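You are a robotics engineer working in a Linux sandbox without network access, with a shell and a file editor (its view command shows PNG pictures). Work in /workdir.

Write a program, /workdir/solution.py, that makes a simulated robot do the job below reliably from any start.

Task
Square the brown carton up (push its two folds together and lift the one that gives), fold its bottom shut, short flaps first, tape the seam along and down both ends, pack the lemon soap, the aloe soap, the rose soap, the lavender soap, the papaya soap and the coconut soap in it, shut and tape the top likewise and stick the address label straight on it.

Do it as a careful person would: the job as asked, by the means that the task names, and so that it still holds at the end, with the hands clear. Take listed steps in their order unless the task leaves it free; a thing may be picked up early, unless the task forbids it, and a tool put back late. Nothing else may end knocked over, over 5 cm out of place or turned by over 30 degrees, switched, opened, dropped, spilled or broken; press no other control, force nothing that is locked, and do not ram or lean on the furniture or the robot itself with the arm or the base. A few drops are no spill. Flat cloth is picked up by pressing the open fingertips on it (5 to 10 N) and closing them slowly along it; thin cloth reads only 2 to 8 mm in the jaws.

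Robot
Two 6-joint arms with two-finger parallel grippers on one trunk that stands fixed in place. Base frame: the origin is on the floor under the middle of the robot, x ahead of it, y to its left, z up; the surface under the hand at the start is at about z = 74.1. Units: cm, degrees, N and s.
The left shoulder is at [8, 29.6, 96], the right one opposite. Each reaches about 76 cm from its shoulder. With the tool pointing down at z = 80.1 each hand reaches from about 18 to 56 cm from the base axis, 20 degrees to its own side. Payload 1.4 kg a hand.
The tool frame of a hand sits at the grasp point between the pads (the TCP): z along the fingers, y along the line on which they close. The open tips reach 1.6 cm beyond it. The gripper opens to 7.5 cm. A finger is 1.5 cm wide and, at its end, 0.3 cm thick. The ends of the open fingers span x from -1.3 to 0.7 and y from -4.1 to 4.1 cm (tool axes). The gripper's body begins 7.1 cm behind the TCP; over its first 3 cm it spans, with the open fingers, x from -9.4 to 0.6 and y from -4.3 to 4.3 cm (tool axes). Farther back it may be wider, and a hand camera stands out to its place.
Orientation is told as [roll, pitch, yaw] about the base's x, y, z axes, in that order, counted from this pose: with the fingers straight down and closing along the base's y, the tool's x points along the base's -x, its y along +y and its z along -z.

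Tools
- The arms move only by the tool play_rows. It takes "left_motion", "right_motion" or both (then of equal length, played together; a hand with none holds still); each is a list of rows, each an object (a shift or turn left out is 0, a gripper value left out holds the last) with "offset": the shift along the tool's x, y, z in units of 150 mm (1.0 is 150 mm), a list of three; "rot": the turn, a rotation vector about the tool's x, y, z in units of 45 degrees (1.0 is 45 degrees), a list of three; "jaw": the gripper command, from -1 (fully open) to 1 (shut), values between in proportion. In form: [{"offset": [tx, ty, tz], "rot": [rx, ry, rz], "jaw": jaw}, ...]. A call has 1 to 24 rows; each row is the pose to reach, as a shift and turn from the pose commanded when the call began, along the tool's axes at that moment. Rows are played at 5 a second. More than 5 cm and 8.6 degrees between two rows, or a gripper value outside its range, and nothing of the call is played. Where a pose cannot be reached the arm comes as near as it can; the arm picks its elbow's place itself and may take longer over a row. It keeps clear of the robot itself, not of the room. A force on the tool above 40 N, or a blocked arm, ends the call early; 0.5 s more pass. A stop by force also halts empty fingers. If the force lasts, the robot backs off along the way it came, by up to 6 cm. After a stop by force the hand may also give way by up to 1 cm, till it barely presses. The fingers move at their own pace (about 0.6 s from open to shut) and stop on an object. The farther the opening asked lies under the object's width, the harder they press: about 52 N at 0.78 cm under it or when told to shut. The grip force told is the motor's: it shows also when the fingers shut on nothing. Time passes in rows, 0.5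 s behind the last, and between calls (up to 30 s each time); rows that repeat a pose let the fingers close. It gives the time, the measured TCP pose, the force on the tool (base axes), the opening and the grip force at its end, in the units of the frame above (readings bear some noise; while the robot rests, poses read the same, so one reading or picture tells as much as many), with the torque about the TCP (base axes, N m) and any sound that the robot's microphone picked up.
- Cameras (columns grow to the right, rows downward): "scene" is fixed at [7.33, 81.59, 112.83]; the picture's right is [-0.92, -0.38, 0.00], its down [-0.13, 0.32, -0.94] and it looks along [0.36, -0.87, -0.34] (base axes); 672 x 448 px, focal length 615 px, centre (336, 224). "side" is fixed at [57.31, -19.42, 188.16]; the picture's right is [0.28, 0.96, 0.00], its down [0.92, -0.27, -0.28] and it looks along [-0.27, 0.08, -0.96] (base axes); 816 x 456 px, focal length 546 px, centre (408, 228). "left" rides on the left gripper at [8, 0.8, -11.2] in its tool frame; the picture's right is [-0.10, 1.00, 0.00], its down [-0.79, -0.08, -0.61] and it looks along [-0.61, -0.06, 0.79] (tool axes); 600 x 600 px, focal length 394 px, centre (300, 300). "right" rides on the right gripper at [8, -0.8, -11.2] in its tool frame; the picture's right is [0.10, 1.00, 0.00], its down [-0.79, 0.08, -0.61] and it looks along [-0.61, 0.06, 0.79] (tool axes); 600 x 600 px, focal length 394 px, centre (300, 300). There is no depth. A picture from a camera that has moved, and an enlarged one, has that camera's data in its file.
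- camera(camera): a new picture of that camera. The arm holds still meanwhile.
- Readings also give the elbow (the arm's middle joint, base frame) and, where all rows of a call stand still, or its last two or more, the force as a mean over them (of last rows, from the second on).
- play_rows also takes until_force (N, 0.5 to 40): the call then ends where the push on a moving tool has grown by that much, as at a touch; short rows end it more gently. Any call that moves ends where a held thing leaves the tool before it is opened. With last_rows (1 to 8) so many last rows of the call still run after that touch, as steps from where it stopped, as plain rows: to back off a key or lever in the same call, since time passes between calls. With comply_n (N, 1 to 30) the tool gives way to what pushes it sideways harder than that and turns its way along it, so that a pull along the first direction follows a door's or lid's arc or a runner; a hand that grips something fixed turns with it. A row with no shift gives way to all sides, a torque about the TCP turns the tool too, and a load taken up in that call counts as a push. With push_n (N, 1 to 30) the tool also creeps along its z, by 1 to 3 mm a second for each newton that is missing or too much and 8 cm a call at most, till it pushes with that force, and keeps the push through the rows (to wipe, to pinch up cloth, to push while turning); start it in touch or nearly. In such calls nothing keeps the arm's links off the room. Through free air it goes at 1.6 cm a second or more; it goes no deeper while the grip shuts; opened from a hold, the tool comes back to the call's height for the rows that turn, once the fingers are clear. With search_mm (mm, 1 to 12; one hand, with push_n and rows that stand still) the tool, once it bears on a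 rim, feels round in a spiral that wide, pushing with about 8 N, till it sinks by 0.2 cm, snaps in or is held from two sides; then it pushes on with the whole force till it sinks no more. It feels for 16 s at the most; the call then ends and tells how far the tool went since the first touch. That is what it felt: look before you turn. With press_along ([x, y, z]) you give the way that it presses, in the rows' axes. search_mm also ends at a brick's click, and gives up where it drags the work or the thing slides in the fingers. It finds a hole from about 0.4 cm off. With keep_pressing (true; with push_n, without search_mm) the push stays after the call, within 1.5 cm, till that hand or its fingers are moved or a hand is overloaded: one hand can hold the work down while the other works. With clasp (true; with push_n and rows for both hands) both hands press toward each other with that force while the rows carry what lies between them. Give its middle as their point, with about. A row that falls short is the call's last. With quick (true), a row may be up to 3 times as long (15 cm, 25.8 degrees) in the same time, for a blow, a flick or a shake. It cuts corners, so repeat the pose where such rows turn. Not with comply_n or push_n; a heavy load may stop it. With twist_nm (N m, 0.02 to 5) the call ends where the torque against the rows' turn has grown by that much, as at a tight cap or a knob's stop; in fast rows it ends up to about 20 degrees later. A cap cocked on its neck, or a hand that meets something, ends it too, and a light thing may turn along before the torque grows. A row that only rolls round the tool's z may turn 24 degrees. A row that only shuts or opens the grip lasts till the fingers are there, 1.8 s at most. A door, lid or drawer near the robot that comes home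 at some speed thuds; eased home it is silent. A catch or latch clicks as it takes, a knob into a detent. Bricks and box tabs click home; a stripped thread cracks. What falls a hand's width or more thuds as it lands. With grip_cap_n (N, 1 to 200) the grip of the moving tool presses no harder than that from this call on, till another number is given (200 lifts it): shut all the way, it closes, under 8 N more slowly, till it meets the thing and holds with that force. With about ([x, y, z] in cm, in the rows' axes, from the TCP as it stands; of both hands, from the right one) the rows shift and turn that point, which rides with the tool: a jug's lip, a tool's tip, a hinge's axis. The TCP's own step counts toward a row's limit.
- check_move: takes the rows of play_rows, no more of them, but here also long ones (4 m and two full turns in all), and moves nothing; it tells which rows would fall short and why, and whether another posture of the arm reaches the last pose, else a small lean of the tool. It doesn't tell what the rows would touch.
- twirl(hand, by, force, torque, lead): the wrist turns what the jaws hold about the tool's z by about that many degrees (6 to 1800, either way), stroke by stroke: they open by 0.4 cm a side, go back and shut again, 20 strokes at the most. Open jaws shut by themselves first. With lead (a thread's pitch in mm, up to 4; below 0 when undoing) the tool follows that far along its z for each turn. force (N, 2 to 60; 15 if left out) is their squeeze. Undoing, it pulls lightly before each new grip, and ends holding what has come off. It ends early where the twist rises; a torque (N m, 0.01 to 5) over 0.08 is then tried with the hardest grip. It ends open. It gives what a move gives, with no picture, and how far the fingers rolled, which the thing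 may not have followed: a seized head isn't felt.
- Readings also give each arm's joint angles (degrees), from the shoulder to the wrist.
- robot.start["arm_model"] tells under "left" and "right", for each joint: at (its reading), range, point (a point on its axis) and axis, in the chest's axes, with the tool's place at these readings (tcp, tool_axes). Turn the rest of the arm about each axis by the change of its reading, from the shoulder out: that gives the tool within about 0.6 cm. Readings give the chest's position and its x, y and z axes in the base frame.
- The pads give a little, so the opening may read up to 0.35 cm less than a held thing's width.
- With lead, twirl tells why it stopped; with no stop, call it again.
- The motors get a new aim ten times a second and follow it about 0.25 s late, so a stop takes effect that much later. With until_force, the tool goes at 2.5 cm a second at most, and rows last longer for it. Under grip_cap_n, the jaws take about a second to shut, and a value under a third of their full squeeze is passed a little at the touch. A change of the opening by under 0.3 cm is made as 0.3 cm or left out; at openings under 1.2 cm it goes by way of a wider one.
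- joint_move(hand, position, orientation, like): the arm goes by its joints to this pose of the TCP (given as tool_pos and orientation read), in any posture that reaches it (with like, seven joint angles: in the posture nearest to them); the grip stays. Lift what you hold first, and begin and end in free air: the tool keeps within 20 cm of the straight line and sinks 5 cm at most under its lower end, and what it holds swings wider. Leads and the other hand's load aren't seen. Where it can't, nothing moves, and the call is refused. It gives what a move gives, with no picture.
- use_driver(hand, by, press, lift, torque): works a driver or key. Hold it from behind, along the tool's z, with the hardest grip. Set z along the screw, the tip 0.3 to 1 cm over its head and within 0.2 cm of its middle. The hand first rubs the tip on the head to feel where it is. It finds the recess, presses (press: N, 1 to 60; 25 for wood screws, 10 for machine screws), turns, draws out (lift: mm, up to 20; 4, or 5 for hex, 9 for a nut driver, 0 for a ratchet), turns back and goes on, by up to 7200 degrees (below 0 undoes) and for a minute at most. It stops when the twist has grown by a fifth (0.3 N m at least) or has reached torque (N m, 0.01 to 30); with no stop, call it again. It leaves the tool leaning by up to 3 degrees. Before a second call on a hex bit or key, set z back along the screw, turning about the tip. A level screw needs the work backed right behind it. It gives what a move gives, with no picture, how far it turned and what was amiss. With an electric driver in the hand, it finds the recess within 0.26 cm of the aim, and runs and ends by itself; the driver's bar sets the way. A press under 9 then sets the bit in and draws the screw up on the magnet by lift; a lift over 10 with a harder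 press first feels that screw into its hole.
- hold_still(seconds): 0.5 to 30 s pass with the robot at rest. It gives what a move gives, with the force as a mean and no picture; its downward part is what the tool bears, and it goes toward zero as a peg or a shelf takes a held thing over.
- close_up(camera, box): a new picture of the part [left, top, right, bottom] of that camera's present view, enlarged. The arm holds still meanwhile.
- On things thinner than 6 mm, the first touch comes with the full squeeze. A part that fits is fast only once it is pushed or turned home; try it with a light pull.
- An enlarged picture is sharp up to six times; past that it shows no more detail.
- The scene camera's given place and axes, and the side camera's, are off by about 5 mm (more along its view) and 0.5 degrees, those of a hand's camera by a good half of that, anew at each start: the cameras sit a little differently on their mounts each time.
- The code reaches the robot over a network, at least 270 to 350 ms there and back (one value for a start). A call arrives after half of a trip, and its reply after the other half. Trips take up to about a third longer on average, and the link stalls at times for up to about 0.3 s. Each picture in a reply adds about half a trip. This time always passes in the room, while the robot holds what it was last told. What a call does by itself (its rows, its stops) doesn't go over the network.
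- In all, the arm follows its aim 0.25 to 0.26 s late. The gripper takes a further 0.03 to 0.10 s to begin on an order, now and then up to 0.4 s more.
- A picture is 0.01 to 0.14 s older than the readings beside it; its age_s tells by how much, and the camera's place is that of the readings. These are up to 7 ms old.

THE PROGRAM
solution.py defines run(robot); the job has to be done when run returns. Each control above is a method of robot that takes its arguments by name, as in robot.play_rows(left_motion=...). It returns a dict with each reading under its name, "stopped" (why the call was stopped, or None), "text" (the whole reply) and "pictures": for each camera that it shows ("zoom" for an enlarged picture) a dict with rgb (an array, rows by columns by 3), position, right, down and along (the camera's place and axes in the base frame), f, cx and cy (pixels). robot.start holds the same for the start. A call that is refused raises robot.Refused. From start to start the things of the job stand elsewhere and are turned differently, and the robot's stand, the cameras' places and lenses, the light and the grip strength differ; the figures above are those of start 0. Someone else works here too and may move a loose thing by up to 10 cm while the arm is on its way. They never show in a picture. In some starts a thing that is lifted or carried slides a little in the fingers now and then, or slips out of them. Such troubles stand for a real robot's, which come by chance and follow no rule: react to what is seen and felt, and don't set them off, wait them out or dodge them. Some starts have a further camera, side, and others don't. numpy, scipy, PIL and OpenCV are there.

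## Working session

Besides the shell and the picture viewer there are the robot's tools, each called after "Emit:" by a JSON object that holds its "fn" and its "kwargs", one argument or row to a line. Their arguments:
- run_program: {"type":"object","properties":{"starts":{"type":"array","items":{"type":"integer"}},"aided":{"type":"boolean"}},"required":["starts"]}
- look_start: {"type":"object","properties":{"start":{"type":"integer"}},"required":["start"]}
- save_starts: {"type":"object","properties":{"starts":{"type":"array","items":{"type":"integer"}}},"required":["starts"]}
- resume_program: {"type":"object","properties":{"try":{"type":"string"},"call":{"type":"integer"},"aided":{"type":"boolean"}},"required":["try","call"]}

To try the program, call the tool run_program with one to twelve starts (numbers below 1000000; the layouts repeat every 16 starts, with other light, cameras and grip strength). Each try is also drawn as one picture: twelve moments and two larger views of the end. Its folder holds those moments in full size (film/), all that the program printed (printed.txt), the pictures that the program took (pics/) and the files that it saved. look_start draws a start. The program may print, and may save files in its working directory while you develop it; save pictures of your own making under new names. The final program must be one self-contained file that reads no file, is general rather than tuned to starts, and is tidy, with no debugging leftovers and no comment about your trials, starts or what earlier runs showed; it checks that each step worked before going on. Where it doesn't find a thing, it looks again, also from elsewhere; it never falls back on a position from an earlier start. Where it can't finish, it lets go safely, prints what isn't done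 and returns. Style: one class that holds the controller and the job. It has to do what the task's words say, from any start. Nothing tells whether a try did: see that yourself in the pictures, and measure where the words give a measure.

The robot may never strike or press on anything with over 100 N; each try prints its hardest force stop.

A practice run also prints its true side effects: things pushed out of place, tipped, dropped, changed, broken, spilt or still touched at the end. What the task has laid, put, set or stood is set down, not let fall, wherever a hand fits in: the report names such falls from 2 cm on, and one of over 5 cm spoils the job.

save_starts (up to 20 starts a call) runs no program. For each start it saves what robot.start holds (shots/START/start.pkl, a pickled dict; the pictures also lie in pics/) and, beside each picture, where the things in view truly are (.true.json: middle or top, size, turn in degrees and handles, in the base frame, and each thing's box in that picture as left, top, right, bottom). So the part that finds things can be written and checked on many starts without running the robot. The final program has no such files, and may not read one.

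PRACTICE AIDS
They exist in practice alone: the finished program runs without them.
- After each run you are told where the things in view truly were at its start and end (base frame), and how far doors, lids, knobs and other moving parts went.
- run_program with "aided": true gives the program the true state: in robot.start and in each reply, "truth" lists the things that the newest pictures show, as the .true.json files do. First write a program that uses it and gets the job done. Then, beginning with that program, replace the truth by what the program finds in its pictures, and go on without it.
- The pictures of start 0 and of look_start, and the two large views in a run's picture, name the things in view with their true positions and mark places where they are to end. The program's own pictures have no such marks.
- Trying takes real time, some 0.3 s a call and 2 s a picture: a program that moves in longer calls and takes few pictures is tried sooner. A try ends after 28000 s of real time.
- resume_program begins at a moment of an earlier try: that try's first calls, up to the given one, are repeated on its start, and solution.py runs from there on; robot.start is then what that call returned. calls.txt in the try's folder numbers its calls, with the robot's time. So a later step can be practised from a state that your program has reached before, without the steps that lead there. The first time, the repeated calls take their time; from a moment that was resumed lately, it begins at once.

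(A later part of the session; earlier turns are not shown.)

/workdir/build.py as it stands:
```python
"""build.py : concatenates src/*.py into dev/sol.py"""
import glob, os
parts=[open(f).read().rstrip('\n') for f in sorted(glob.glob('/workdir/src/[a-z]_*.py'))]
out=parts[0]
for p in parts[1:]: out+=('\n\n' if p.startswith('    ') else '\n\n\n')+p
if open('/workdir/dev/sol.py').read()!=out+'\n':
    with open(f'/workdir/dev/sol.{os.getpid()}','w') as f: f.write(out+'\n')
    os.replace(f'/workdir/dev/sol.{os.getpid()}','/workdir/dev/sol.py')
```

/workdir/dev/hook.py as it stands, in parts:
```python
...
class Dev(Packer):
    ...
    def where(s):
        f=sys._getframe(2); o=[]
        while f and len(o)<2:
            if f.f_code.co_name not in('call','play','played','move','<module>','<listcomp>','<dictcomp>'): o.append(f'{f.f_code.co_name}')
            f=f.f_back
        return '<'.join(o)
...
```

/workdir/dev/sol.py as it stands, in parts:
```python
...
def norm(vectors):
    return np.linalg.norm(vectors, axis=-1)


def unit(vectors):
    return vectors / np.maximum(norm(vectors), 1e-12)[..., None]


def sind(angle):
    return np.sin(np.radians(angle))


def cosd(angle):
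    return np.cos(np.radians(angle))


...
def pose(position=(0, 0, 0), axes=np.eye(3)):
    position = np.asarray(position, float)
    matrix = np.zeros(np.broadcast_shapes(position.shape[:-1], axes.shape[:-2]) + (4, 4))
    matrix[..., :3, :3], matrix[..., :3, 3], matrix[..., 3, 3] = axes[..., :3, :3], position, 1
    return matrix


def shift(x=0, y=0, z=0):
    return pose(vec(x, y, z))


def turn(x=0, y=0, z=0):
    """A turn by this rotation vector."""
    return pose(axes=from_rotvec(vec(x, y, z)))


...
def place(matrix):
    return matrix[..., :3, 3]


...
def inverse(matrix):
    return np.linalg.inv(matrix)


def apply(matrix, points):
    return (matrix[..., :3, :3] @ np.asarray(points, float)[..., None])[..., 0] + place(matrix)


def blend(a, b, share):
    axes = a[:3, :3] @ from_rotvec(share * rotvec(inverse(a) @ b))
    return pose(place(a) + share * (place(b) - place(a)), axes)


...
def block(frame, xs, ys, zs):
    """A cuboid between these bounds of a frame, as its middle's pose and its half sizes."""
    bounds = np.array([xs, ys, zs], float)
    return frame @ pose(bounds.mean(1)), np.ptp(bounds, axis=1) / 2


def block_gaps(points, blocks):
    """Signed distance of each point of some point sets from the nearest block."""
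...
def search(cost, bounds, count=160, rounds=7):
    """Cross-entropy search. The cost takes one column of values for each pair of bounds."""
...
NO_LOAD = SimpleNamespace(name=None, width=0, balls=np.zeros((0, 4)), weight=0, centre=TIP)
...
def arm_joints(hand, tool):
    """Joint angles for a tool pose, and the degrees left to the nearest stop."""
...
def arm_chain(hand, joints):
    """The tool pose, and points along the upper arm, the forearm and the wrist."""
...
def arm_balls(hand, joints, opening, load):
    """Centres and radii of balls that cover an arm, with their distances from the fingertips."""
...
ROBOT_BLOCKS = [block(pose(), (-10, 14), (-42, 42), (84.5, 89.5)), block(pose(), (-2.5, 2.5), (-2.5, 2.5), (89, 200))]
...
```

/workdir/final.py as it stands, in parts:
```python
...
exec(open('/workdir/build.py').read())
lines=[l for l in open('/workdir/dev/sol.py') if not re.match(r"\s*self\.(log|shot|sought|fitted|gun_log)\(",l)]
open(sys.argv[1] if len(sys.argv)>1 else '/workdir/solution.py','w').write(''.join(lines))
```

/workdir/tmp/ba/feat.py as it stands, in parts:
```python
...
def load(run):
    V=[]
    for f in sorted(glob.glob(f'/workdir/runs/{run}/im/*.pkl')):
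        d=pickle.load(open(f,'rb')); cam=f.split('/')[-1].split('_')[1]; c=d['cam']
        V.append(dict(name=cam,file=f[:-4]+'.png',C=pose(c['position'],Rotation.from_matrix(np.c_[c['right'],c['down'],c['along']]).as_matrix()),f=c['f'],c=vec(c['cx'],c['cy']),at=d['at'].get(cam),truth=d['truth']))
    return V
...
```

Emit:
{"fn": "run_program", "kwargs": {
  "starts": [45],
  "aided": true
}}

```text
start 45: the program ran to its end; ended at 455 s after 1304 calls; force stops 0; side effects: none; picture: runs/077_start45/film.png
truly, at the start (base frame, cm): brown carton middle [40.9, 5.7, 74.8], turned -88.0 degrees; lemon soap middle [32.9, 26.7, 77.3], turned 8.0 degrees; brown carton inside top [36.4, 5.5, 83.0], turned -88.0 degrees; aloe soap middle [41.2, 27.9, 77.3], turned 8.0 degrees; rose soap middle [31.5, 37.0, 77.3], turned 8.0 degrees; lavender soap middle [39.8, 38.2, 77.3], turned 8.0 degrees; papaya soap middle [30.0, 47.3, 77.3], turned 8.0 degrees; coconut soap middle [38.3, 48.5, 77.3], turned 8.0 degrees; address label middle [46.5, -45.1, 83.3], turned -88.0 degrees; brown carton left bottom flap middle [32.1, 8.4, 75.5], turned to 0.0 degrees (shut 90.0, open 0.0); brown carton front bottom flap middle [31.8, 5.4, 74.8], turned to 0.0 degrees (shut 90.0, open 0.0); soap board middle [35.7, 37.0, 75.2], turned 8.0 degrees; brown carton left wall middle [40.8, 8.7, 75.5], turned to 2.0 degrees (shut 90.0, open 0.0); brown carton back bottom flap middle [32.3, -10.6, 75.8], turned to 0.0 degrees (shut 90.0, open 0.0); brown carton right bottom flap middle [32.8, -13.6, 75.1], turned to -0.0 degrees (shut 90.0, open 0.0); brown carton back wall middle [41.4, -10.3, 75.8], turned to 178.0 degrees (shut 90.0, open 0.0)
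truly, at the end (base frame, cm): brown carton middle [40.9, 5.7, 74.8], turned -88.0 degrees; lemon soap middle [32.9, 26.7, 77.3], turned 8.0 degrees; brown carton inside top [36.4, 5.5, 83.0], turned -88.0 degrees; aloe soap middle [41.2, 27.9, 77.3], turned 8.0 degrees; rose soap middle [31.5, 37.0, 77.3], turned 8.0 degrees; lavender soap middle [39.8, 38.2, 77.3], turned 8.0 degrees; papaya soap middle [30.0, 47.3, 77.3], turned 8.0 degrees; coconut soap middle [38.3, 48.5, 77.3], turned 8.0 degrees; address label middle [46.5, -45.1, 83.3], turned -88.0 degrees; soap board middle [35.7, 37.0, 75.2], turned 8.0 degrees; red tape gun middle [44.4, -31.2, 78.6], turned 2.0 degrees; packing tool board middle [44.8, -38.7, 75.2], turned -88.0 degrees; brown carton right bottom flap middle [32.8, -13.6, 75.1], turned to -0.0 degrees (shut 90.0, open 0.0); label feeder middle [49.1, -45.0, 79.5], turned -88.0 degrees; brown carton back bottom flap middle [32.3, -10.6, 75.8], turned to 0.0 degrees (shut 90.0, open 0.0); brown carton left bottom flap middle [32.1, 8.4, 75.5], turned to 0.0 degrees (shut 90.0, open 0.0)
truly, parts that move: brown carton left bottom flap turns from 90 (shut) to 0 (open) degrees: 0 at the start, 0 to 0 on the way, 0 at the end; brown carton front bottom flap turns from 90 (shut) to 0 (open) degrees: 0 at the start, 0 to 0 on the way, 0 at the end; brown carton left wall turns from 90 (shut) to 0 (open) degrees: 2 at the start, 2 to 2 on the way, 2 at the end; brown carton back bottom flap turns from 90 (shut) to 0 (open) degrees: 0 at the start, 0 to 0 on the way, 0 at the end; brown carton right bottom flap turns from 90 (shut) to 0 (open) degrees: -0 at the start, -0 to -0 on the way, -0 at the end; brown carton back wall turns from 90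 (shut) to 0 (open) degrees: 178 at the start, 178 to 178 on the way, 178 at the end
```

```bash
cd /workdir && cat > tmp/pr.py <<'EOF'
import sys; sys.path.insert(0,'/workdir/dev')
from hook import *
home,out=pickle.load(open('/workdir/runs/077_start45/probes.pkl','rb'))
for k in (0,1,2,800,801): print(out[k][0],out[k][4][:400].replace('\n',' | '))
print(Counter((o[0],tuple(re.findall(r"row (\d+): ([^;]*);",o[4]))) for o in out).most_common(12))
EOF
python3 tmp/pr.py
```

```text
arms every row is in reach
arms right hand would fall short: row 3 (row 3: the arm would meet the other arm; short by 1.5 cm and 0.0 degrees; another posture of the arm reaches the last pose)
arms right hand would fall short: row 3 (row 3: the arm would meet the other arm; short by 6.6 cm and 0.0 degrees; another posture of the arm reaches the last pose)
body every row is in reach
body every row is in reach
[(('arms', (('3', 'the arm would meet the other arm'),)), 477), (('body', (('3', "the arm would meet the robot's body"),)), 386), (('arms', ()), 223), (('body', ()), 212), (('body', (('2', "the arm would meet the robot's body"),)), 2)]
```

```bash
cd /workdir && cat > tmp/pr.py <<'EOF'
import sys; sys.path.insert(0,'/workdir/dev')
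from hook import *
home,out=pickle.load(open('/workdir/runs/077_start45/probes.pkl','rb'))
D={'arms':[], 'body':[]}
for kind,l,r0,r1,t in out:
    m=re.search(r"row 3: [^;]*; short by ([\d.]+)",t)
    if 'row 2' in t: continue
    d=norm(place(r1)-place(r0))
    D[kind].append((l,blend(r0,r1,1-float(m[1])/d) if m else r1,bool(m)))
names=['f']*24+['palm']*6+['p0','p1','motor','knuck']+['rod']*4+['cam']+['u13','u20','elbow','w0','w4','w8','w12','w16','w21','j5']
if __name__=='__main__':
    st={}
    for l,r,hit in D['arms']:
        a,b=arm_balls('left',arm_joints('left',l)[0],0,NO_LOAD.balls),arm_balls('right',arm_joints('right',r)[0],2.2,NO_LOAD.balls)
        G=norm(a[0][:,None]-b[0][None])-a[1][:,None]-b[1]; i,j=np.unravel_index(G.argmin(),G.shape)
        st.setdefault((names[i],names[j]),[[],[]])[hit].append(G.min())
    for k,(fr,h) in sorted(st.items()):
        if len(h)+len(fr)>7: print(k,len(h),np.percentile(h,[0,50,90,100]) if h else '','free',len(fr))
    st={}
    for l,r,hit in D['body']:
        b=arm_balls('right',arm_joints('right',r)[0],2.2,NO_LOAD.balls)
        G=block_gaps(b[0],ROBOT_BLOCKS)-b[1]; j=G.argmin()
        st.setdefault(names[j],[[],[]])[hit].append(G.min())
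        if hit and G.min()>4: print(names[j],b[0][j],round(G.min(),1),arm_joints('right',r)[0].round())
    for k,(fr,h) in sorted(st.items()): print(k,len(h),np.percentile(h,[0,50,90,100]) if h else '','free',len(fr),np.round(min(fr or [9]),1))
EOF
python3 tmp/pr.py | head -90
```

```text
('cam', 'f') 3 [-2.4 -2.  -1.9 -1.9] free 47
('cam', 'palm') 0  free 8
('elbow', 'f') 8 [2.3 3.  4.3 4.4] free 0
('f', 'cam') 0  free 9
('f', 'f') 7 [-2.3 -1.5 -0.8 -0.5] free 35
('f', 'palm') 9 [-3.3 -2.2 -1.7 -1.6] free 17
('j5', 'cam') 13 [-1.7 -0.9 -0.1  0.4] free 0
('j5', 'f') 155 [-0.9  0.5  1.   1.7] free 0
('j5', 'palm') 22 [-0.7  0.   1.1  1.4] free 0
('p1', 'f') 4 [-2.5 -1.7 -0.6 -0.3] free 13
('palm', 'f') 28 [-3.3 -2.  -0.4  0.8] free 75
('palm', 'palm') 10 [-3.6 -1.7 -0.2  1.1] free 9
('w0', 'f') 62 [0.7 1.3 1.5 2.2] free 0
('w12', 'f') 17 [0.1 1.8 3.9 4.4] free 0
('w16', 'f') 19 [0.5 2.8 4.  4.2] free 0
('w21', 'f') 14 [2.9 4.4 5.2 5.3] free 0
('w4', 'f') 29 [0.2 0.8 1.3 1.4] free 0
('w8', 'f') 28 [-0.5  0.8  4.1  4.4] free 0
f [ 20.3 -31.1  92.2] 5.9 [  5. -28. 147.  48. 105. -15.]
cam [ 12.5 -30.9  99.9] 8.4 [ -5. -35. 141.  44.  76.  -6.]
f [ 18.4 -43.7  97.1] 8.2 [-77. -27. 138.  54.  44.  -7.]
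f [ 17.9 -29.1  95.8] 6.1 [ 37. -60. 159.  46. 131. -20.]
f [ 19.6 -31.8  84.4] 5.1 [-18.   3. 137.  54.  76.  -6.]
f [ 21.  -37.3  94.2] 7.9 [-39. -34. 138.  55.  74.  11.]
f [ 19.4 -35.9  90. ] 5.0 [  5. -11. 136.  63. 118.   2.]
f [ 19.4 -31.4  94.9] 7.1 [-33. -33. 134.  71.  65.  -4.]
f [ 19.8 -40.9  92.4] 5.5 [-32. -26. 146.  40.  97.  23.]
cam [ 12.6 -30.7  97.1] 5.6 [ 28. -35. 150.  35. 116.  -9.]
f [ 18.3 -42.4  93.1] 4.6 [-59. -34. 150.  36.  70.  21.]
cam [ 12.3 -32.3  97. ] 5.5 [ 40. -57. 155.  39. 102. -22.]
cam [ 13.3 -30.7  99.1] 7.6 [ -7. -19. 140.  46. 104.   5.]
cam [  9.  -26.2 101.8] 10.3 [ 53. -41. 137.  54. 129.  14.]
f [ 16.8 -17.8  93.2] 4.1 [ 65. -34. 137.  59. 108.  -5.]
f [ 18.8 -28.2  91. ] 4.6 [ 36. -21. 138.  66. 113.  -4.]
f [ 20.4 -39.9  91.7] 6.3 [ -9. -20. 136.  58. 111.   1.]
f [ 18.  -32.2  93.3] 4.7 [ -2. -64. 154.  59. 111.  77.]
palm [ 16.7 -27.1  96.6] 5.5 [ 49. -45. 160.  41. 149. -23.]
cam [  9.2 -37.2  95.9] 4.4 [-61. -39. 149.  31.  70. -10.]
f [ 16.6 -45.   94.7] 5.5 [-87.  -2. 138.  72.  32.  -2.]
cam [ 12.4 -32.5  96.2] 4.7 [ 27. -49. 154.  37.  94. -21.]
cam [  7.2 -38.   96.5] 5.0 [-84. -29. 145.  37.  49. -15.]
cam [ 11.  -23.1  97.1] 5.6 [ 16. -30. 148.  40.  93.  24.]
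cam [ 13.1 -26.1  97.3] 5.8 [ 18.  -9. 140.  46. 111.  15.]
f [ 19.5 -35.3  83.8] 4.9 [-23.   5. 139.  48.  82.  -5.]
f [ 19.8 -37.8  93.6] 6.3 [-38. -30. 141.  53.  78.  16.]
cam 126 [-4.   0.9  3.2 10.3] free 80 -4.4
f 130 [-2.9  1.3  4.6  8.2] free 75 -2.9
j5 3 [-3.6 -2.7 -1.5 -1.2] free 7 -3.2
knuck 23 [-3.6  0.9  2.   2.6] free 2 1.1
p1 1 [1. 1. 1. 1.] free 0 9
palm 98 [-3.5  1.4  2.7  5.5] free 36 -1.7
rod 1 [-0.2 -0.2 -0.2 -0.2] free 1 -0.7
w0 4 [-1.5  0.1  0.8  0.9] free 3 -2.9
w12 0  free 2 -1.7
w16 0  free 2 0.2
w21 0  free 1 0.3
w4 0  free 3 -1.6
```

```bash
cd /workdir && cat > tmp/pr2.py <<'EOF'
from pr import *
def pts(hand,tool):
    q=arm_joints(hand,tool)[0]; T,L=arm_chain(hand,q); side=SIDE[hand]
    sh=vec(6,30*side,96)+2*vec(cosd(q[...,0]),-side*sind(q[...,0]),0)
    el=sh+(L[...,2,:]-sh)*26.4/26
    return sh,el,L[...,3,:],apply(T,KNUCKLE),T,L
def seg(a,b,n=12): return a[:,None]+(b-a)[:,None]*np.linspace(0,1,n)[:,None]
A=D['arms']; l=np.array([a[0] for a in A]); r=np.array([a[1] for a in A]); hit=np.array([a[2] for a in A])
def model(hand,tool,p):
    sh,el,wr,kn,T,L=pts(hand,tool)
    parts=[(seg(sh,el),p[0]),(seg(el,wr,20),p[1]),(seg(wr,kn,6),p[2]),(seg(apply(T,(p[4],0,p[5])),apply(T,(p[6],0,p[7]))),p[3])]
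    return np.concatenate([a for a,_ in parts],1),np.concatenate([[b]*a.shape[1] for a,b in parts])
def gaps(p):
    a,ra=model('left',l,p); b,rb=model('right',r,p)
    return (norm(a[:,:,None]-b[:,None])-ra[:,None]-rb).min((1,2))
def res(p):
    g=gaps(p); return np.where(hit,g,np.minimum(g,0))
if __name__=='__main__':
  for p0 in ([5,5,5,4,-4.4,-16.6,0,0],[5,5,5,2,0,-10,0,0]):
    o=least_squares(res,p0,loss='soft_l1',f_scale=.3); print(o.x,np.percentile(res(o.x)[hit],[0,5,25,50,75,95,100]),res(o.x)[~hit].min())
EOF
cd tmp && python3 pr2.py
```

```text
[  5.1   7.9   7.9   3.9  -5.5 -16.1  -0.4  -5.8] [-7.9 -2.7 -1.   0.4  1.5  3.4  7.6] -5.69938815860897
[ 11.4   7.3   7.8   3.9  -6.2 -18.9  -0.1  -5.7] [-7.8 -2.7 -0.9  0.4  1.4  2.4  7.7] -5.615856042734735
```

```bash
cd /workdir && cat > tmp/pr3.py <<'EOF'
from pr2 import *
def balls(hand,tool,op,inner=(12,17,22)):
    c,rad,_=arm_balls(hand,arm_joints(hand,tool)[0],op,NO_LOAD.balls)
    sh,el,wr,kn,T,L=pts(hand,tool)
    ex=np.stack([wr+d*unit(el-wr) for d in inner],1)
    return np.concatenate([c,ex],1),np.r_[rad,[3.8]*len(inner)],names+[f'i{d}' for d in inner]
a,ra,nm=balls('left',l,0); b,rb,_=balls('right',r,2.2)
G=norm(a[:,:,None]-b[:,None])-ra[:,None]-rb
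G[:,:33,:39]=99; G[:,34:39,:39]=99
st={}
for g,h in zip(G,hit):
    i,j=np.unravel_index(g.argmin(),g.shape); st.setdefault(nm[i],[[],[]])[int(h)].append(g.min())
for k,(fr,h) in sorted(st.items()): print(k,len(h),np.percentile(h,[0,10,50,90,100]) if h else '','free',len(fr),np.round(min(fr or [9]),1))
B=D['body']; r=np.array([a[1] for a in B]); hit=np.array([a[2] for a in B])
b,rb,nm=balls('right',r,2.2); sh,el,wr,kn,T,L=pts('right',r)
own=np.stack([sh+d*unit(el-sh) for d in (0,4,8,13,17,21)],1)
Gs={'slab':block_gaps(b,ROBOT_BLOCKS[:1])-rb,'pole':block_gaps(b,ROBOT_BLOCKS[1:])-rb,
    'shoulder':norm(b-own[:,:1])-rb-4.5,'upper':norm(b[:,:,None]-own[:,None,1:]).min(-1)-rb-3.8,
    'base':block_gaps(b,[block(shift(6,-30,0),(-4,4),(-4,4),(89,96))])-rb}
for k in('shoulder','upper'): Gs[k][:,39:]=99
st={}
for n,h in enumerate(hit):
    k=min(Gs,key=lambda k:Gs[k][n].min()); j=Gs[k][n].argmin(); st.setdefault((k,nm[j]),[[],[]])[int(h)].append(Gs[k][n,j])
    if h and Gs[k][n,j]>2.8: print(k,nm[j],b[n,j],round(Gs[k][n,j],1),arm_joints('right',r[n])[0].round())
for k,(fr,h) in sorted(st.items()):
    if len(fr)+len(h)>5: print(k,len(h),np.percentile(h,[0,10,50,90,100]) if h else '','free',len(fr),np.round(min(fr or [9]),1))
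EOF
cd tmp && python3 pr3.py
```

```text
cam 5 [-1.4 -1.3 -0.7 -0.2  0. ] free 11 0.5
elbow 4 [2.3 2.7 4.  4.4 4.4] free 0 9
f 7 [0.4 0.4 0.8 1.  1. ] free 12 0.5
i12 8 [-1.5 -0.8  1.1  3.1  4.1] free 13 -1.0
i17 7 [1.4 2.  2.8 3.7 3.8] free 3 2.9
i22 6 [0.9 1.4 3.2 4.8 4.8] free 0 9
j5 240 [-1.7 -0.5  0.4  1.1  1.7] free 60 -0.2
knuck 7 [-0.6 -0.4  0.6  1.4  1.6] free 85 -0.2
motor 0  free 1 1.1
palm 12 [-1.  -0.9  0.2  0.6  1.1] free 19 -0.9
rod 0  free 1 1.8
u13 0  free 1 5.2
u20 5 [0.6 0.7 1.4 2.2 2.4] free 0 9
w0 71 [0.7 1.  1.3 1.8 2.2] free 14 2.1
w12 16 [0.1 0.4 1.5 3.9 4.4] free 0 9
w16 18 [-0.2  0.5  2.5  3.9  4. ] free 0 9
w21 15 [1.3 1.7 4.  5.1 5.3] free 0 9
w4 32 [0.2 0.3 0.8 1.3 1.5] free 2 5.1
w8 24 [-0.5 -0.4  0.4  1.7  4.2] free 1 6.2
shoulder cam [ 11.7 -20.8  96.7] 2.8 [ 21.   5. 140.  53. 100.  33.]
slab cam [13.7 11.3 94.6] 3.1 [60. 45. 86. 63. 79. 85.]
slab cam [ 13.8 -41.4  94.5] 3.0 [-59.  27. 126.  49.  90.   4.]
slab cam [ 18.8 -23.2  89.2] 2.8 [-14.  15. 146.  37. 104.  56.]
slab f [ 17.  -45.   85.4] 2.9 [-44.  27. 128.  58.  87.  80.]
slab palm [18.5 -6.5 82.4] 2.8 [ 56.  40. 117.  50. 100. -60.]
slab palm [ 18.9 -32.8  87.7] 2.8 [-10.   9. 149.  38. 110.  70.]
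slab palm [ 18.  -43.6  81.5] 3.1 [-32.  31. 146.  11. 114. -66.]
slab cam [ 18.8 -19.7  83.8] 2.9 [  5.  11. 153.  14. 113.  63.]
slab cam [  3.  -44.2  80.1] 2.9 [-84.  22. 147.   9.  48. -48.]
slab palm [19.4 -9.8 85.6] 3.3 [ 50.  41. 114.  60.  92. -97.]
slab palm [19.  -8.8 89.7] 2.9 [ 49.  16. 131.  35.  80.  82.]
slab f [ 18.1 -43.1  83.9] 3.3 [-34.  19. 134.  47.  93. -81.]
slab cam [ 18.5 -41.7  81.8] 3.3 [-65.  22. 149. -13.  92.  30.]
slab cam [17.7 -4.1 93.7] 3.6 [59. 51. 83. 65. 73.  9.]
slab palm [ 19.1 -41.1  85.9] 3.0 [-36.  22. 139.  38.  83. -70.]
('pole', 'cam') 1 [-3.8 -3.8 -3.8 -3.8 -3.8] free 8 -2.2
('pole', 'j5') 1 [-3.6 -3.6 -3.6 -3.6 -3.6] free 6 -3.2
('shoulder', 'cam') 32 [-1.5 -0.9 -0.2  1.8  2.8] free 5 -0.5
('shoulder', 'palm') 15 [-0.7 -0.6 -0.1  0.3  0.6] free 3 -1.0
('slab', 'cam') 106 [-4.  -2.6  0.4  2.4  3.6] free 68 -4.4
('slab', 'f') 80 [-2.9 -1.9  0.2  2.6  3.3] free 71 -2.9
('slab', 'knuck') 22 [-1.7 -1.   0.9  2.   2.6] free 2 1.1
('slab', 'palm') 89 [-1.8 -0.4  1.3  2.6  3.3] free 29 -1.7
('slab', 'w0') 4 [-1.5 -1.2  0.1  0.8  0.9] free 2 1.2
('upper', 'cam') 24 [-1.3 -0.8  0.1  0.8  1. ] free 3 0.2
```

```bash
cd /workdir && cat > tmp/pr4.py <<'EOF'
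from pr2 import *
def balls(hand,tool,op): return arm_balls(hand,arm_joints(hand,tool)[0],op,NO_LOAD.balls)[:2]
a,ra=balls('left',l,0); b,rb=balls('right',r,2.2)
sh,el,wr,kn,T,L=pts('left',l)
x=unit(L[:,4]-L[:,3]); y=unit(np.cross(Z,sh-vec(6,30,96))); F=pose(wr,np.stack([x,y,np.cross(x,y)],-1))
loc=np.einsum('nij,nkj->nki',inverse(F)[:,:3,:3],b)+place(inverse(F))[:,None]
print('elbow',apply(inverse(F[0]),el[0]))
G=norm(a[:,:,None]-b[:,None])-ra[:,None]-rb
G[:,:33,:39]=99; G[:,34:39,:39]=99; G[:,42:48]=99
rest=G.min((1,2))-.6
def res(p):
    g=np.minimum((block_gaps(loc,[block(turn(y=p[6]),p[0:2],p[2:4],p[4:6])])-rb).min(1),rest).astype(float); return np.where(hit,g,np.minimum(g,0))
o=least_squares(res,[-4,28,-4.5,4.5,-5,9,0],loss='soft_l1',f_scale=.5,diff_step=.01,x_scale=3); print(o.x,np.percentile(res(o.x)[hit],[0,5,25,50,75,95,100]),res(o.x)[~hit].min())
o=least_squares(res,[-4,28,-4.5,4.5,-9,5,1],loss='soft_l1',f_scale=.5,diff_step=.01,x_scale=3); print(o.x,np.percentile(res(o.x)[hit],[0,5,25,50,75,95,100]),res(o.x)[~hit].min())
B=D['body']; r=np.array([a[1] for a in B]); hit=np.array([a[2] for a in B])
b,rb=balls('right',r,2.2); sh,el,wr,kn,T,L=pts('right',r)
own=np.stack([sh+d*unit(el-sh) for d in (0,4,8,13,17,21)],1)
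rest=(norm(b[:,:39,None]-own[:,None])-rb[:39,None]-vec(4.5,4,4,4,4,4)).min((1,2))
def res(p):
    g=np.minimum((block_gaps(b,[block(pose(),(-10,p[0]),(-p[1],p[1]),p[2:4])])-rb).min(1),rest).astype(float); return np.where(hit,g,np.minimum(g,0))
o=least_squares(res,[15,42,84,90],loss='soft_l1',f_scale=.5,diff_step=.002); e=res(o.x); print(o.x,np.percentile(e[hit],[0,5,25,50,75,95,100]),np.sort(e[~hit])[:12])
g=block_gaps(b,[block(pose(),(-10,o.x[0]),(-o.x[1],o.x[1]),o.x[2:4])])-rb
for n in np.argsort(e)[:14]: print(hit[n],names[g[n].argmin()],b[n,g[n].argmin()],round(e[n],1))
EOF
cd tmp && python3 pr4.py
```

```text
elbow [24.5  0.   6. ]
[-1.7 28.  -5.1  3.3 -2.9  5.7  0. ] [-2.9 -1.5 -0.7 -0.2  0.3  1.9  3.8] -2.435171937942505
[-2.5 33.3 -5.3 -5.3 -4.1  7.8  1.1] [-2.3 -1.3 -0.6 -0.3  0.1  1.7  3.6] -1.7706159114837647
[ 16.3  43.  -78.6  86. ] [-3.4 -1.  -0.4  0.   0.4  0.7 11.5] [-1.1 -1.  -0.7 -0.6 -0.5 -0.5 -0.5 -0.4 -0.4 -0.4 -0.3 -0.3]
True cam [14.9  0.3 73.1] -3.4
True f [ 14.9 -27.2  73.2] -1.8
True f [ 17.5 -18.9  93.4] -1.5
True f [ 19.1 -28.5  85.2] -1.5
True f [ 16.  -28.9  91.7] -1.5
True cam [ 16.9 -18.1  85.9] -1.3
True palm [ 17.  -13.5  85.7] -1.3
True cam [ 16.8 -26.1  86.4] -1.3
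True cam [ 12.6 -30.7  97.1] -1.3
True cam [ 17.1 -10.6  82.4] -1.1
True cam [17.1  2.2 84. ] -1.1
True palm [17.2  4.  86.2] -1.1
True f [ 15.7 -28.1  76.1] -1.1
False cam [ 5.3 -5.8 86.9] -1.1
```

```bash
cd /workdir && cat > tmp/pr5.py <<'EOF'
from pr2 import *
def balls(hand,tool,op): return arm_balls(hand,arm_joints(hand,tool)[0],op,NO_LOAD.balls)[:2]
a,ra=balls('left',l,0); b,rb=balls('right',r,2.2)
sh,el,wr,kn,T,L=pts('left',l)
x=unit(L[:,4]-L[:,3]); y=unit(np.cross(Z,sh-vec(6,30,96))); F=pose(wr,np.stack([x,y,np.cross(x,y)],-1))
loc=np.einsum('nij,nkj->nki',inverse(F)[:,:3,:3],b)+place(inverse(F))[:,None]
G=norm(a[:,:,None]-b[:,None])-ra[:,None]-rb
G[:,:33,:39]=99; G[:,34:39,:39]=99
k=0
for n in np.argsort(-G.min((1,2))):
    if hit[n] and G[n].min()>2.5:
        i,j=np.unravel_index(G[n].argmin(),G[n].shape); k+=1
        if k%2: print(names[i],j,loc[n,j],round(G[n].min(),1),end=' | ' if k%6!=5 else '\n')
G[:,41:48]=99; rest=G.min((1,2))
for d in (0,7,14):
  for R in (6.5,7.5,8.5):
    xs=vec(0,4,8,12,16,20,24); c=vec(xs,0,xs*sind(d)); rad=np.interp(xs,(0,4,10,24),(4.2,4.2,R-1,R))
    g=np.minimum((norm(loc[:,:,None]-c)-rad-rb[:,None]).min((1,2)),rest); own=hit&(g<rest)
    print(d,R,own.sum(),np.percentile(g[own],[0,5,25,50,75,95,100]))
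EOF
cd tmp && python3 pr5.py
```

```text
w21 11 [ 22.9 -10.2  -0. ] 5.3 | w21 1 [24.3 -8.6  2. ] 5.2 | w21 1 [20.9 -9.1  1.8] 5.0
w21 1 [20.8 -8.7 -0.8] 4.5 | w8 1 [ 8.4 -7.9  3.7] 4.4 | w21 1 [19.7 -8.5  0.2] 4.3
elbow 1 [25.4 -7.7  2.7] 4.2 | w8 1 [ 9.3 -8.3 -1.4] 4.2 | w16 1 [18.3 -7.8  2.5] 4.2
elbow 48 [ 19.5 -10.5   7.1] 4.1 | w16 1 [18.3 -7.9  0.6] 4.0 | w12 1 [11.2 -7.3 -3.7] 4.0
w21 11 [20.1 -7.6 -4.6] 3.9 | w21 5 [20.5 -7.6 -3.7] 3.8 | w8 13 [ 9.5 -7.4  2.5] 3.6
w8 1 [ 9.7 -7.3 -2.2] 3.5 | w12 1 [13.  -7.6 -1.3] 3.5 | w16 1 [16.  -6.2 -4.6] 3.4
w8 13 [ 9.6 -7.4  0.8] 3.3 | w16 1 [15.5 -7.4  0.5] 3.1 | w16 8 [16.2 -5.  -5.7] 2.8
elbow 11 [26.8 -7.3  4.7] 2.7 | elbow 5 [23.7 -6.9  7.8] 2.5 | 0 6.5 204 [-2.3 -1.7 -0.1  0.8  1.2  2.1  2.8]
0 7.5 206 [-3.3 -2.4 -1.   0.5  0.9  1.5  1.8]
0 8.5 212 [-4.3 -3.4 -1.9 -0.4  0.7  1.3  1.8]
7 6.5 207 [-3.1 -1.1  0.2  0.8  1.2  2.3  2.9]
7 7.5 208 [-4.1 -1.8 -0.5  0.5  0.9  1.6  1.9]
7 8.5 209 [-5.1 -2.8 -1.5 -0.2  0.7  1.3  1.8]
14 6.5 207 [-3.8 -1.   0.4  0.8  1.4  3.7  4.5]
14 7.5 209 [-4.8 -1.8 -0.3  0.7  1.1  2.7  3.5]
14 8.5 210 [-5.8 -2.7 -1.2  0.4  0.9  1.7  2.5]
```

```bash
cd /workdir && cat src/g_square.py
```

```text
    # Squaring up

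    def free_spot(self, wish, pointing_at, reach=60):
        """A frame on the table, near a wished x and y and in the left arm's reach, where the carton has room with its length toward a point."""
        outline = vec(*np.meshgrid(np.linspace(-11.5, 11.5, 5), np.linspace(-8.5, 8.5, 3)), 0.6).reshape(-1, 3)

        def spot(x, y):
            return level(x, y, self.table, atan2d(pointing_at[1] - y, pointing_at[0] - x))

        def cost(x, y):
            points = apply(spot(x, y), outline)
            crowding = np.maximum(3 - block_gaps(points, self.room()), 0).max(-1)
            overhang = np.maximum(-2.5 - apply(inverse(self.frame("table edge")), points)[..., 0], 0).max(-1)
            return crowding**2 + overhang**2 + ((norm(vec(x, y) - wish) / 5)**2 + np.maximum(np.hypot(x - 6, y - 30) - reach, 0)**2)[:, 0]

        return spot(*search(cost, [(25, 55), (-30, 20)])[0])

    def choose_station(self):
        """Where the carton is to stand for the work on it. For taping, its seam has to point ahead of the left shoulder."""
        self.station = self.free_spot((39.5, -8.5), (15, 26))
        self.rolling_spot = self.free_spot((42, 0), (42, 100))
        self.packing_spot = self.free_spot((35, -3), (6, 30), 43.5)

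    def rolled(self, angle, spot, count=10):
        """The carton's poses as it is rolled about its length, on the table, and brought to a spot."""
        first, swivel = self.bulk_middle(self.carton), wrap(heading(spot) - heading(self.carton), 180)
        return np.array([self.on_table(mix(first, place(spot), share), turn(z=swivel * share) @ self.carton @ turn(x=angle * share))
                         for share in np.linspace(0, 1, count)])

    def make_room(self):
        """Two fingertips slide the flat carton away from the trunk, if it lies too near to be opened and taken."""
        middle = self.ground() @ shift(y=-WIDTH / 2)
        outline = vec(*np.meshgrid(np.linspace(-13, 13, 7), np.linspace(-19.5, 19.5, 7)), 0.6).reshape(-1, 3)

        def cost(x, y, yaw):
            points = apply(level(x, y, self.table, yaw), outline)
            crowding = np.maximum(3 - block_gaps(points, self.room()), 0).max(-1)
            return 4 * crowding**2 + ((vec(x - 45, y - place(self.station)[1], yaw + 8)[:, 0] / vec(4, 12, 15))**2).sum(-1)

        x, y, _ = place(middle)
        (far, y, yaw), _ = search(cost, [(x, x + 15), (y - 6, y + 6), (-20, 20)])
        self.log('room', vec(x, far, y, yaw))
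        if min(far, 43) < x + 2.5:
            return
        goal = level(far, y, self.table, yaw)
        stances = {hand: self.plan_touch(hand, apply(np.array([middle, goal]), (0, 12 * SIDE[hand], 1.5)), self.rest(OTHER[hand]))
                   for hand in SIDE}

        def tips(frame, height, force=(0, 0, 0)):
            return {hand: pressing(hand, pose(apply(frame, (0, 12 * SIDE[hand], height))) @ stances[hand], force) for hand in SIDE}

        for hand, tool in tips(middle, 4).items():
            self.travel(hand, tool)
        self.move(tips(middle, 0.8, -6 * Z), step=0.6)
        self.move(tips(goal, 0.8, vec(2, 0, -6)), step=0.8, rest=2)
        self.move({hand: shift(z=vec(0, 5)) @ self.at[hand] for hand in SIDE})
        self.carton = goal @ inverse(middle) @ self.carton
        self.look_at_carton()

    @staticmethod
    def opening_arc(shears, slide):
        """Each fingertip's place, lean and force while the lying carton opens and slides right, and how far it has slid."""
        def by(*pairs):
            return np.interp(shears, *zip(*pairs))

        slid, radius = by((50, 0), (95, slide)), by((45, WIDTH), (90, WIDTH - 2.5))
        force = by((15, 24), (35, 9), (50, 5), (90, 3.5), (115, 5))
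        left = vec(0, LENGTH / 2 + by((60, 0.35), (115, 1.2)) - slid, by((35, 0), (50, 1.2)))
        right = vec(0, -LENGTH / 2 - 0.5 - slid - radius * cosd(shears), radius * sind(shears) + by((60, -0.7), (120, 0.6)))
        return {"left": (left, by((70, -28), (112, -52)), vec(0, -force, by((20, -6), (45, 0)))),
                "right": (right, by((25, -8), (90, 22)), vec(0, force, by((90, 0), (115, -3))))}, slid

    def open_tube(self):
        """Pushes the carton's two folds together and lifts the right one. If it gives, the walls are bent past square."""
        if self.shear < 10:
            self.make_room()
        ground, leans = self.ground(), {}
        slide = np.clip(place(ground)[1] - place(self.station)[1] + 2, 6, 12)
        self.opening.update(left=0, right=0)

        def tip(hand, point, sideways, force=(0, 0, 0), lean=None):
            tool = ground @ pose(point, turn(x=sideways)) @ fingertip((0, 0, 0), leans[hand] if lean is None else lean, 0, 0)
            return pressing(hand, tool, force @ ground[:3, :3].T) if np.any(force) else tool

        def follow(first, last):
            arc = self.opening_arc(np.linspace(first, last, int(abs(last - first) / 5) + 2), slide)[0]
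            self.move({hand: tip(hand, *arc[hand]) for hand in SIDE}, step=1.5)

        shears = np.linspace(2, 112, 8)
        arc, slid = self.opening_arc(shears, slide)
        panels = list(carton_blocks(lying(ground @ shift(y=-slid), shears), shears, self.flaps).values())
        for hand in SIDE:
            (leans[hand],), risk = search(lambda lean: np.abs(lean[:, 0] - 10) / 20 + self.risk(
                hand, tip(hand, *arc[hand][:2], lean=lean), ROBOT_BLOCKS, self.room() + panels, self.rest(OTHER[hand]), 1), [(-15, 35)], 40, 3)
            self.log('arc', hand, round(leans[hand]), round(risk, 1))
        folds = {"left": (LENGTH / 2 + 0.3, -28, 6), "right": (-LENGTH / 2 - WIDTH - 0.3, -8, 2)}

        def at_folds(gap, height, squeeze=0, lean_on=0):
            return {hand: tip(hand, (0, y + gap * SIDE[hand], height), sideways, vec(0, -squeeze * SIDE[hand], -lean_on * down))
                    for hand, (y, sideways, down) in folds.items()}

        for hand, tool in at_folds(1.4, 10).items():
            self.travel(hand, tool)
        self.check_carton(SIDE)
        ground = self.ground()
        self.move(at_folds(1.4, 2.5))
        self.move(at_folds(1.4, -0.3, 0, 0.8), step=0.5)
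        self.move(at_folds(0, 0, 4, 1), step=0.8)
        if self.shear < 10:
            self.move(at_folds(0, 0, 24, 1), step=0.8, bend=3)
            self.move({"right": tip("right", (0, folds["right"][0], 3), vec(-12, 10, -8), 24 * Y)}, step=0.8, bend=2.5)
            self.shot('scene', tag='pop')
        follow(12 if self.shear < 10 else 30, 45)
        gave = self.resisted("right", ground[:3, 1]) > 2.2
        self.log('gave', self.resisted("right", ground[:3, 1]), self.resisted("left", -ground[:3, 1]))
        if gave:
            follow(50, 112)
            self.shot('scene', tag='held')
            self.wait(4)
            ground, slide, self.shear = ground @ shift(y=-slide), 0, 58.0
            self.carton = lying(ground, self.shear)
            follow(105, 70)
        arc = self.opening_arc(60 if gave else 45, 0)[0]
        self.move({hand: tip(hand, point + vec(0, vec(2, 3, 3) * SIDE[hand], vec(1, 2, 8)), sideways)
                   for hand, (point, sideways, _) in arc.items()}, step=1.5)

    def stand_up(self):
        """The left hand takes the lying carton by its uppermost bottom flap and stands it on its top flaps."""
        cartons = self.rolled(90, self.station, 13)
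        cartons = shift(z=np.interp(range(13), [0, 2, 10, 12], [0, 1.5, 1.5, 0])) @ cartons
        share = np.linspace(0, 1, 13)

        def way(along, lean, flip, slant):
            bends = mix(slant, np.maximum(0.55 * slant - 10, 0), share)
            tools = cartons @ flap_frame(BACK, BOTTOM, -bends, self.shear) @ pinch(along, lean, flip)
            edgewise = cartons[0] @ flap_frame(BACK, BOTTOM, 0, self.shear) @ pinch(along, lean, flip) @ shift(z=vec(-6, 0))
            return pose(apply(edgewise, TIP), tools[..., :1, :, :]) @ pose(-TIP), tools

        def cost(*values):
            entry, tools = way(*values)
            self.opening["left"] = 6
            risk = self.risk("left", entry, self.room(), self.panels(), self.rest("right"), 1.5)
            self.opening["left"] = 0
            risk += self.risk("left", tools[:, ::3], self.room(), panels, self.rest("right"))
            return risk + ((vec(*values)[:, 0] / vec(8, 60, 99, 25))**2).sum(-1)

        panels = [part for name, part in carton_blocks(cartons[::3], self.shear, self.flaps).items() if name != (BOTTOM, BACK)]
        values, risk = search(cost, [(-8, 8), (-70, 70), (-1, 1), (0, 45)])
        self.log('stand', values, round(risk, 1))
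        entry, tools = way(*values)
        self.travel("right", self.rest("right"))
        self.travel("left", entry[0], 6)
        self.check_carton(["left"])
        self.steer({"left": entry})
        self.opening["left"] = 0
        self.move({"left": tools[0]}, step=0.6, rest=3)
        self.shot('scene', tag='grip')
        if not self.holds("left", BOARD):
            raise RuntimeError("the fingers missed the flap")
        self.carton, self.doubts = cartons[-1], [self.carton]
        self.move({"left": tools[:11]})
        self.move({"left": tools[11:]}, step=0.8)
        self.shot('scene', tag='stands')
        if not self.holds("left", BOARD):
            raise RuntimeError("the flap has slipped out of the fingers")
        self.doubts = []
        self.square_walls()

    def square_walls(self):
        """Both hands hold the standing carton by its flaps and shear it so far past square that it springs back to it."""
        if not self.holds("left", BOARD):
            grasp = self.plan_pinch("left", BACK, self.carton, np.array([self.shear, 90, 135]), np.zeros(3))
            self.take_flap("left", BACK, grasp)
        self.look_at_carton(["right"], (6, 6, 0, 20, 20, 60))
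        beyond = 142 if self.shear < 90 else 90 - 2.5 * (self.shear - 90)
        shears = np.r_[np.linspace(self.shear, beyond, 13), np.linspace(beyond, 90, 7)]
        goal = self.rolled(0, self.station)[-1]
        cartons = np.array([blend(self.carton, goal, min(step / 8, 1)) for step in range(len(shears))])

        def frames(wall):
            return cartons @ flap_frame(wall, BOTTOM, mix(self.flaps[BOTTOM, wall], 0, np.arange(len(shears)) / 3), shears)

        ways = {"left": frames(BACK) @ inverse(frames(BACK)[0]) @ self.at["left"]}
        grasp = self.plan_pinch("right", RIGHT, cartons[::4], shears[::4], 0 * shears[::4], ways["left"][::4])
        self.take_flap("right", RIGHT, grasp)
        ways["right"] = frames(RIGHT) @ grasp
        self.move({hand: way[:13] for hand, way in ways.items()})
        self.shot('side', tag='sheared')
        self.wait(6)
        self.move({hand: way[13:] for hand, way in ways.items()})
        self.carton, self.shear = goal, 90.0
        for hand in SIDE:
            self.leave_flap(hand)
```

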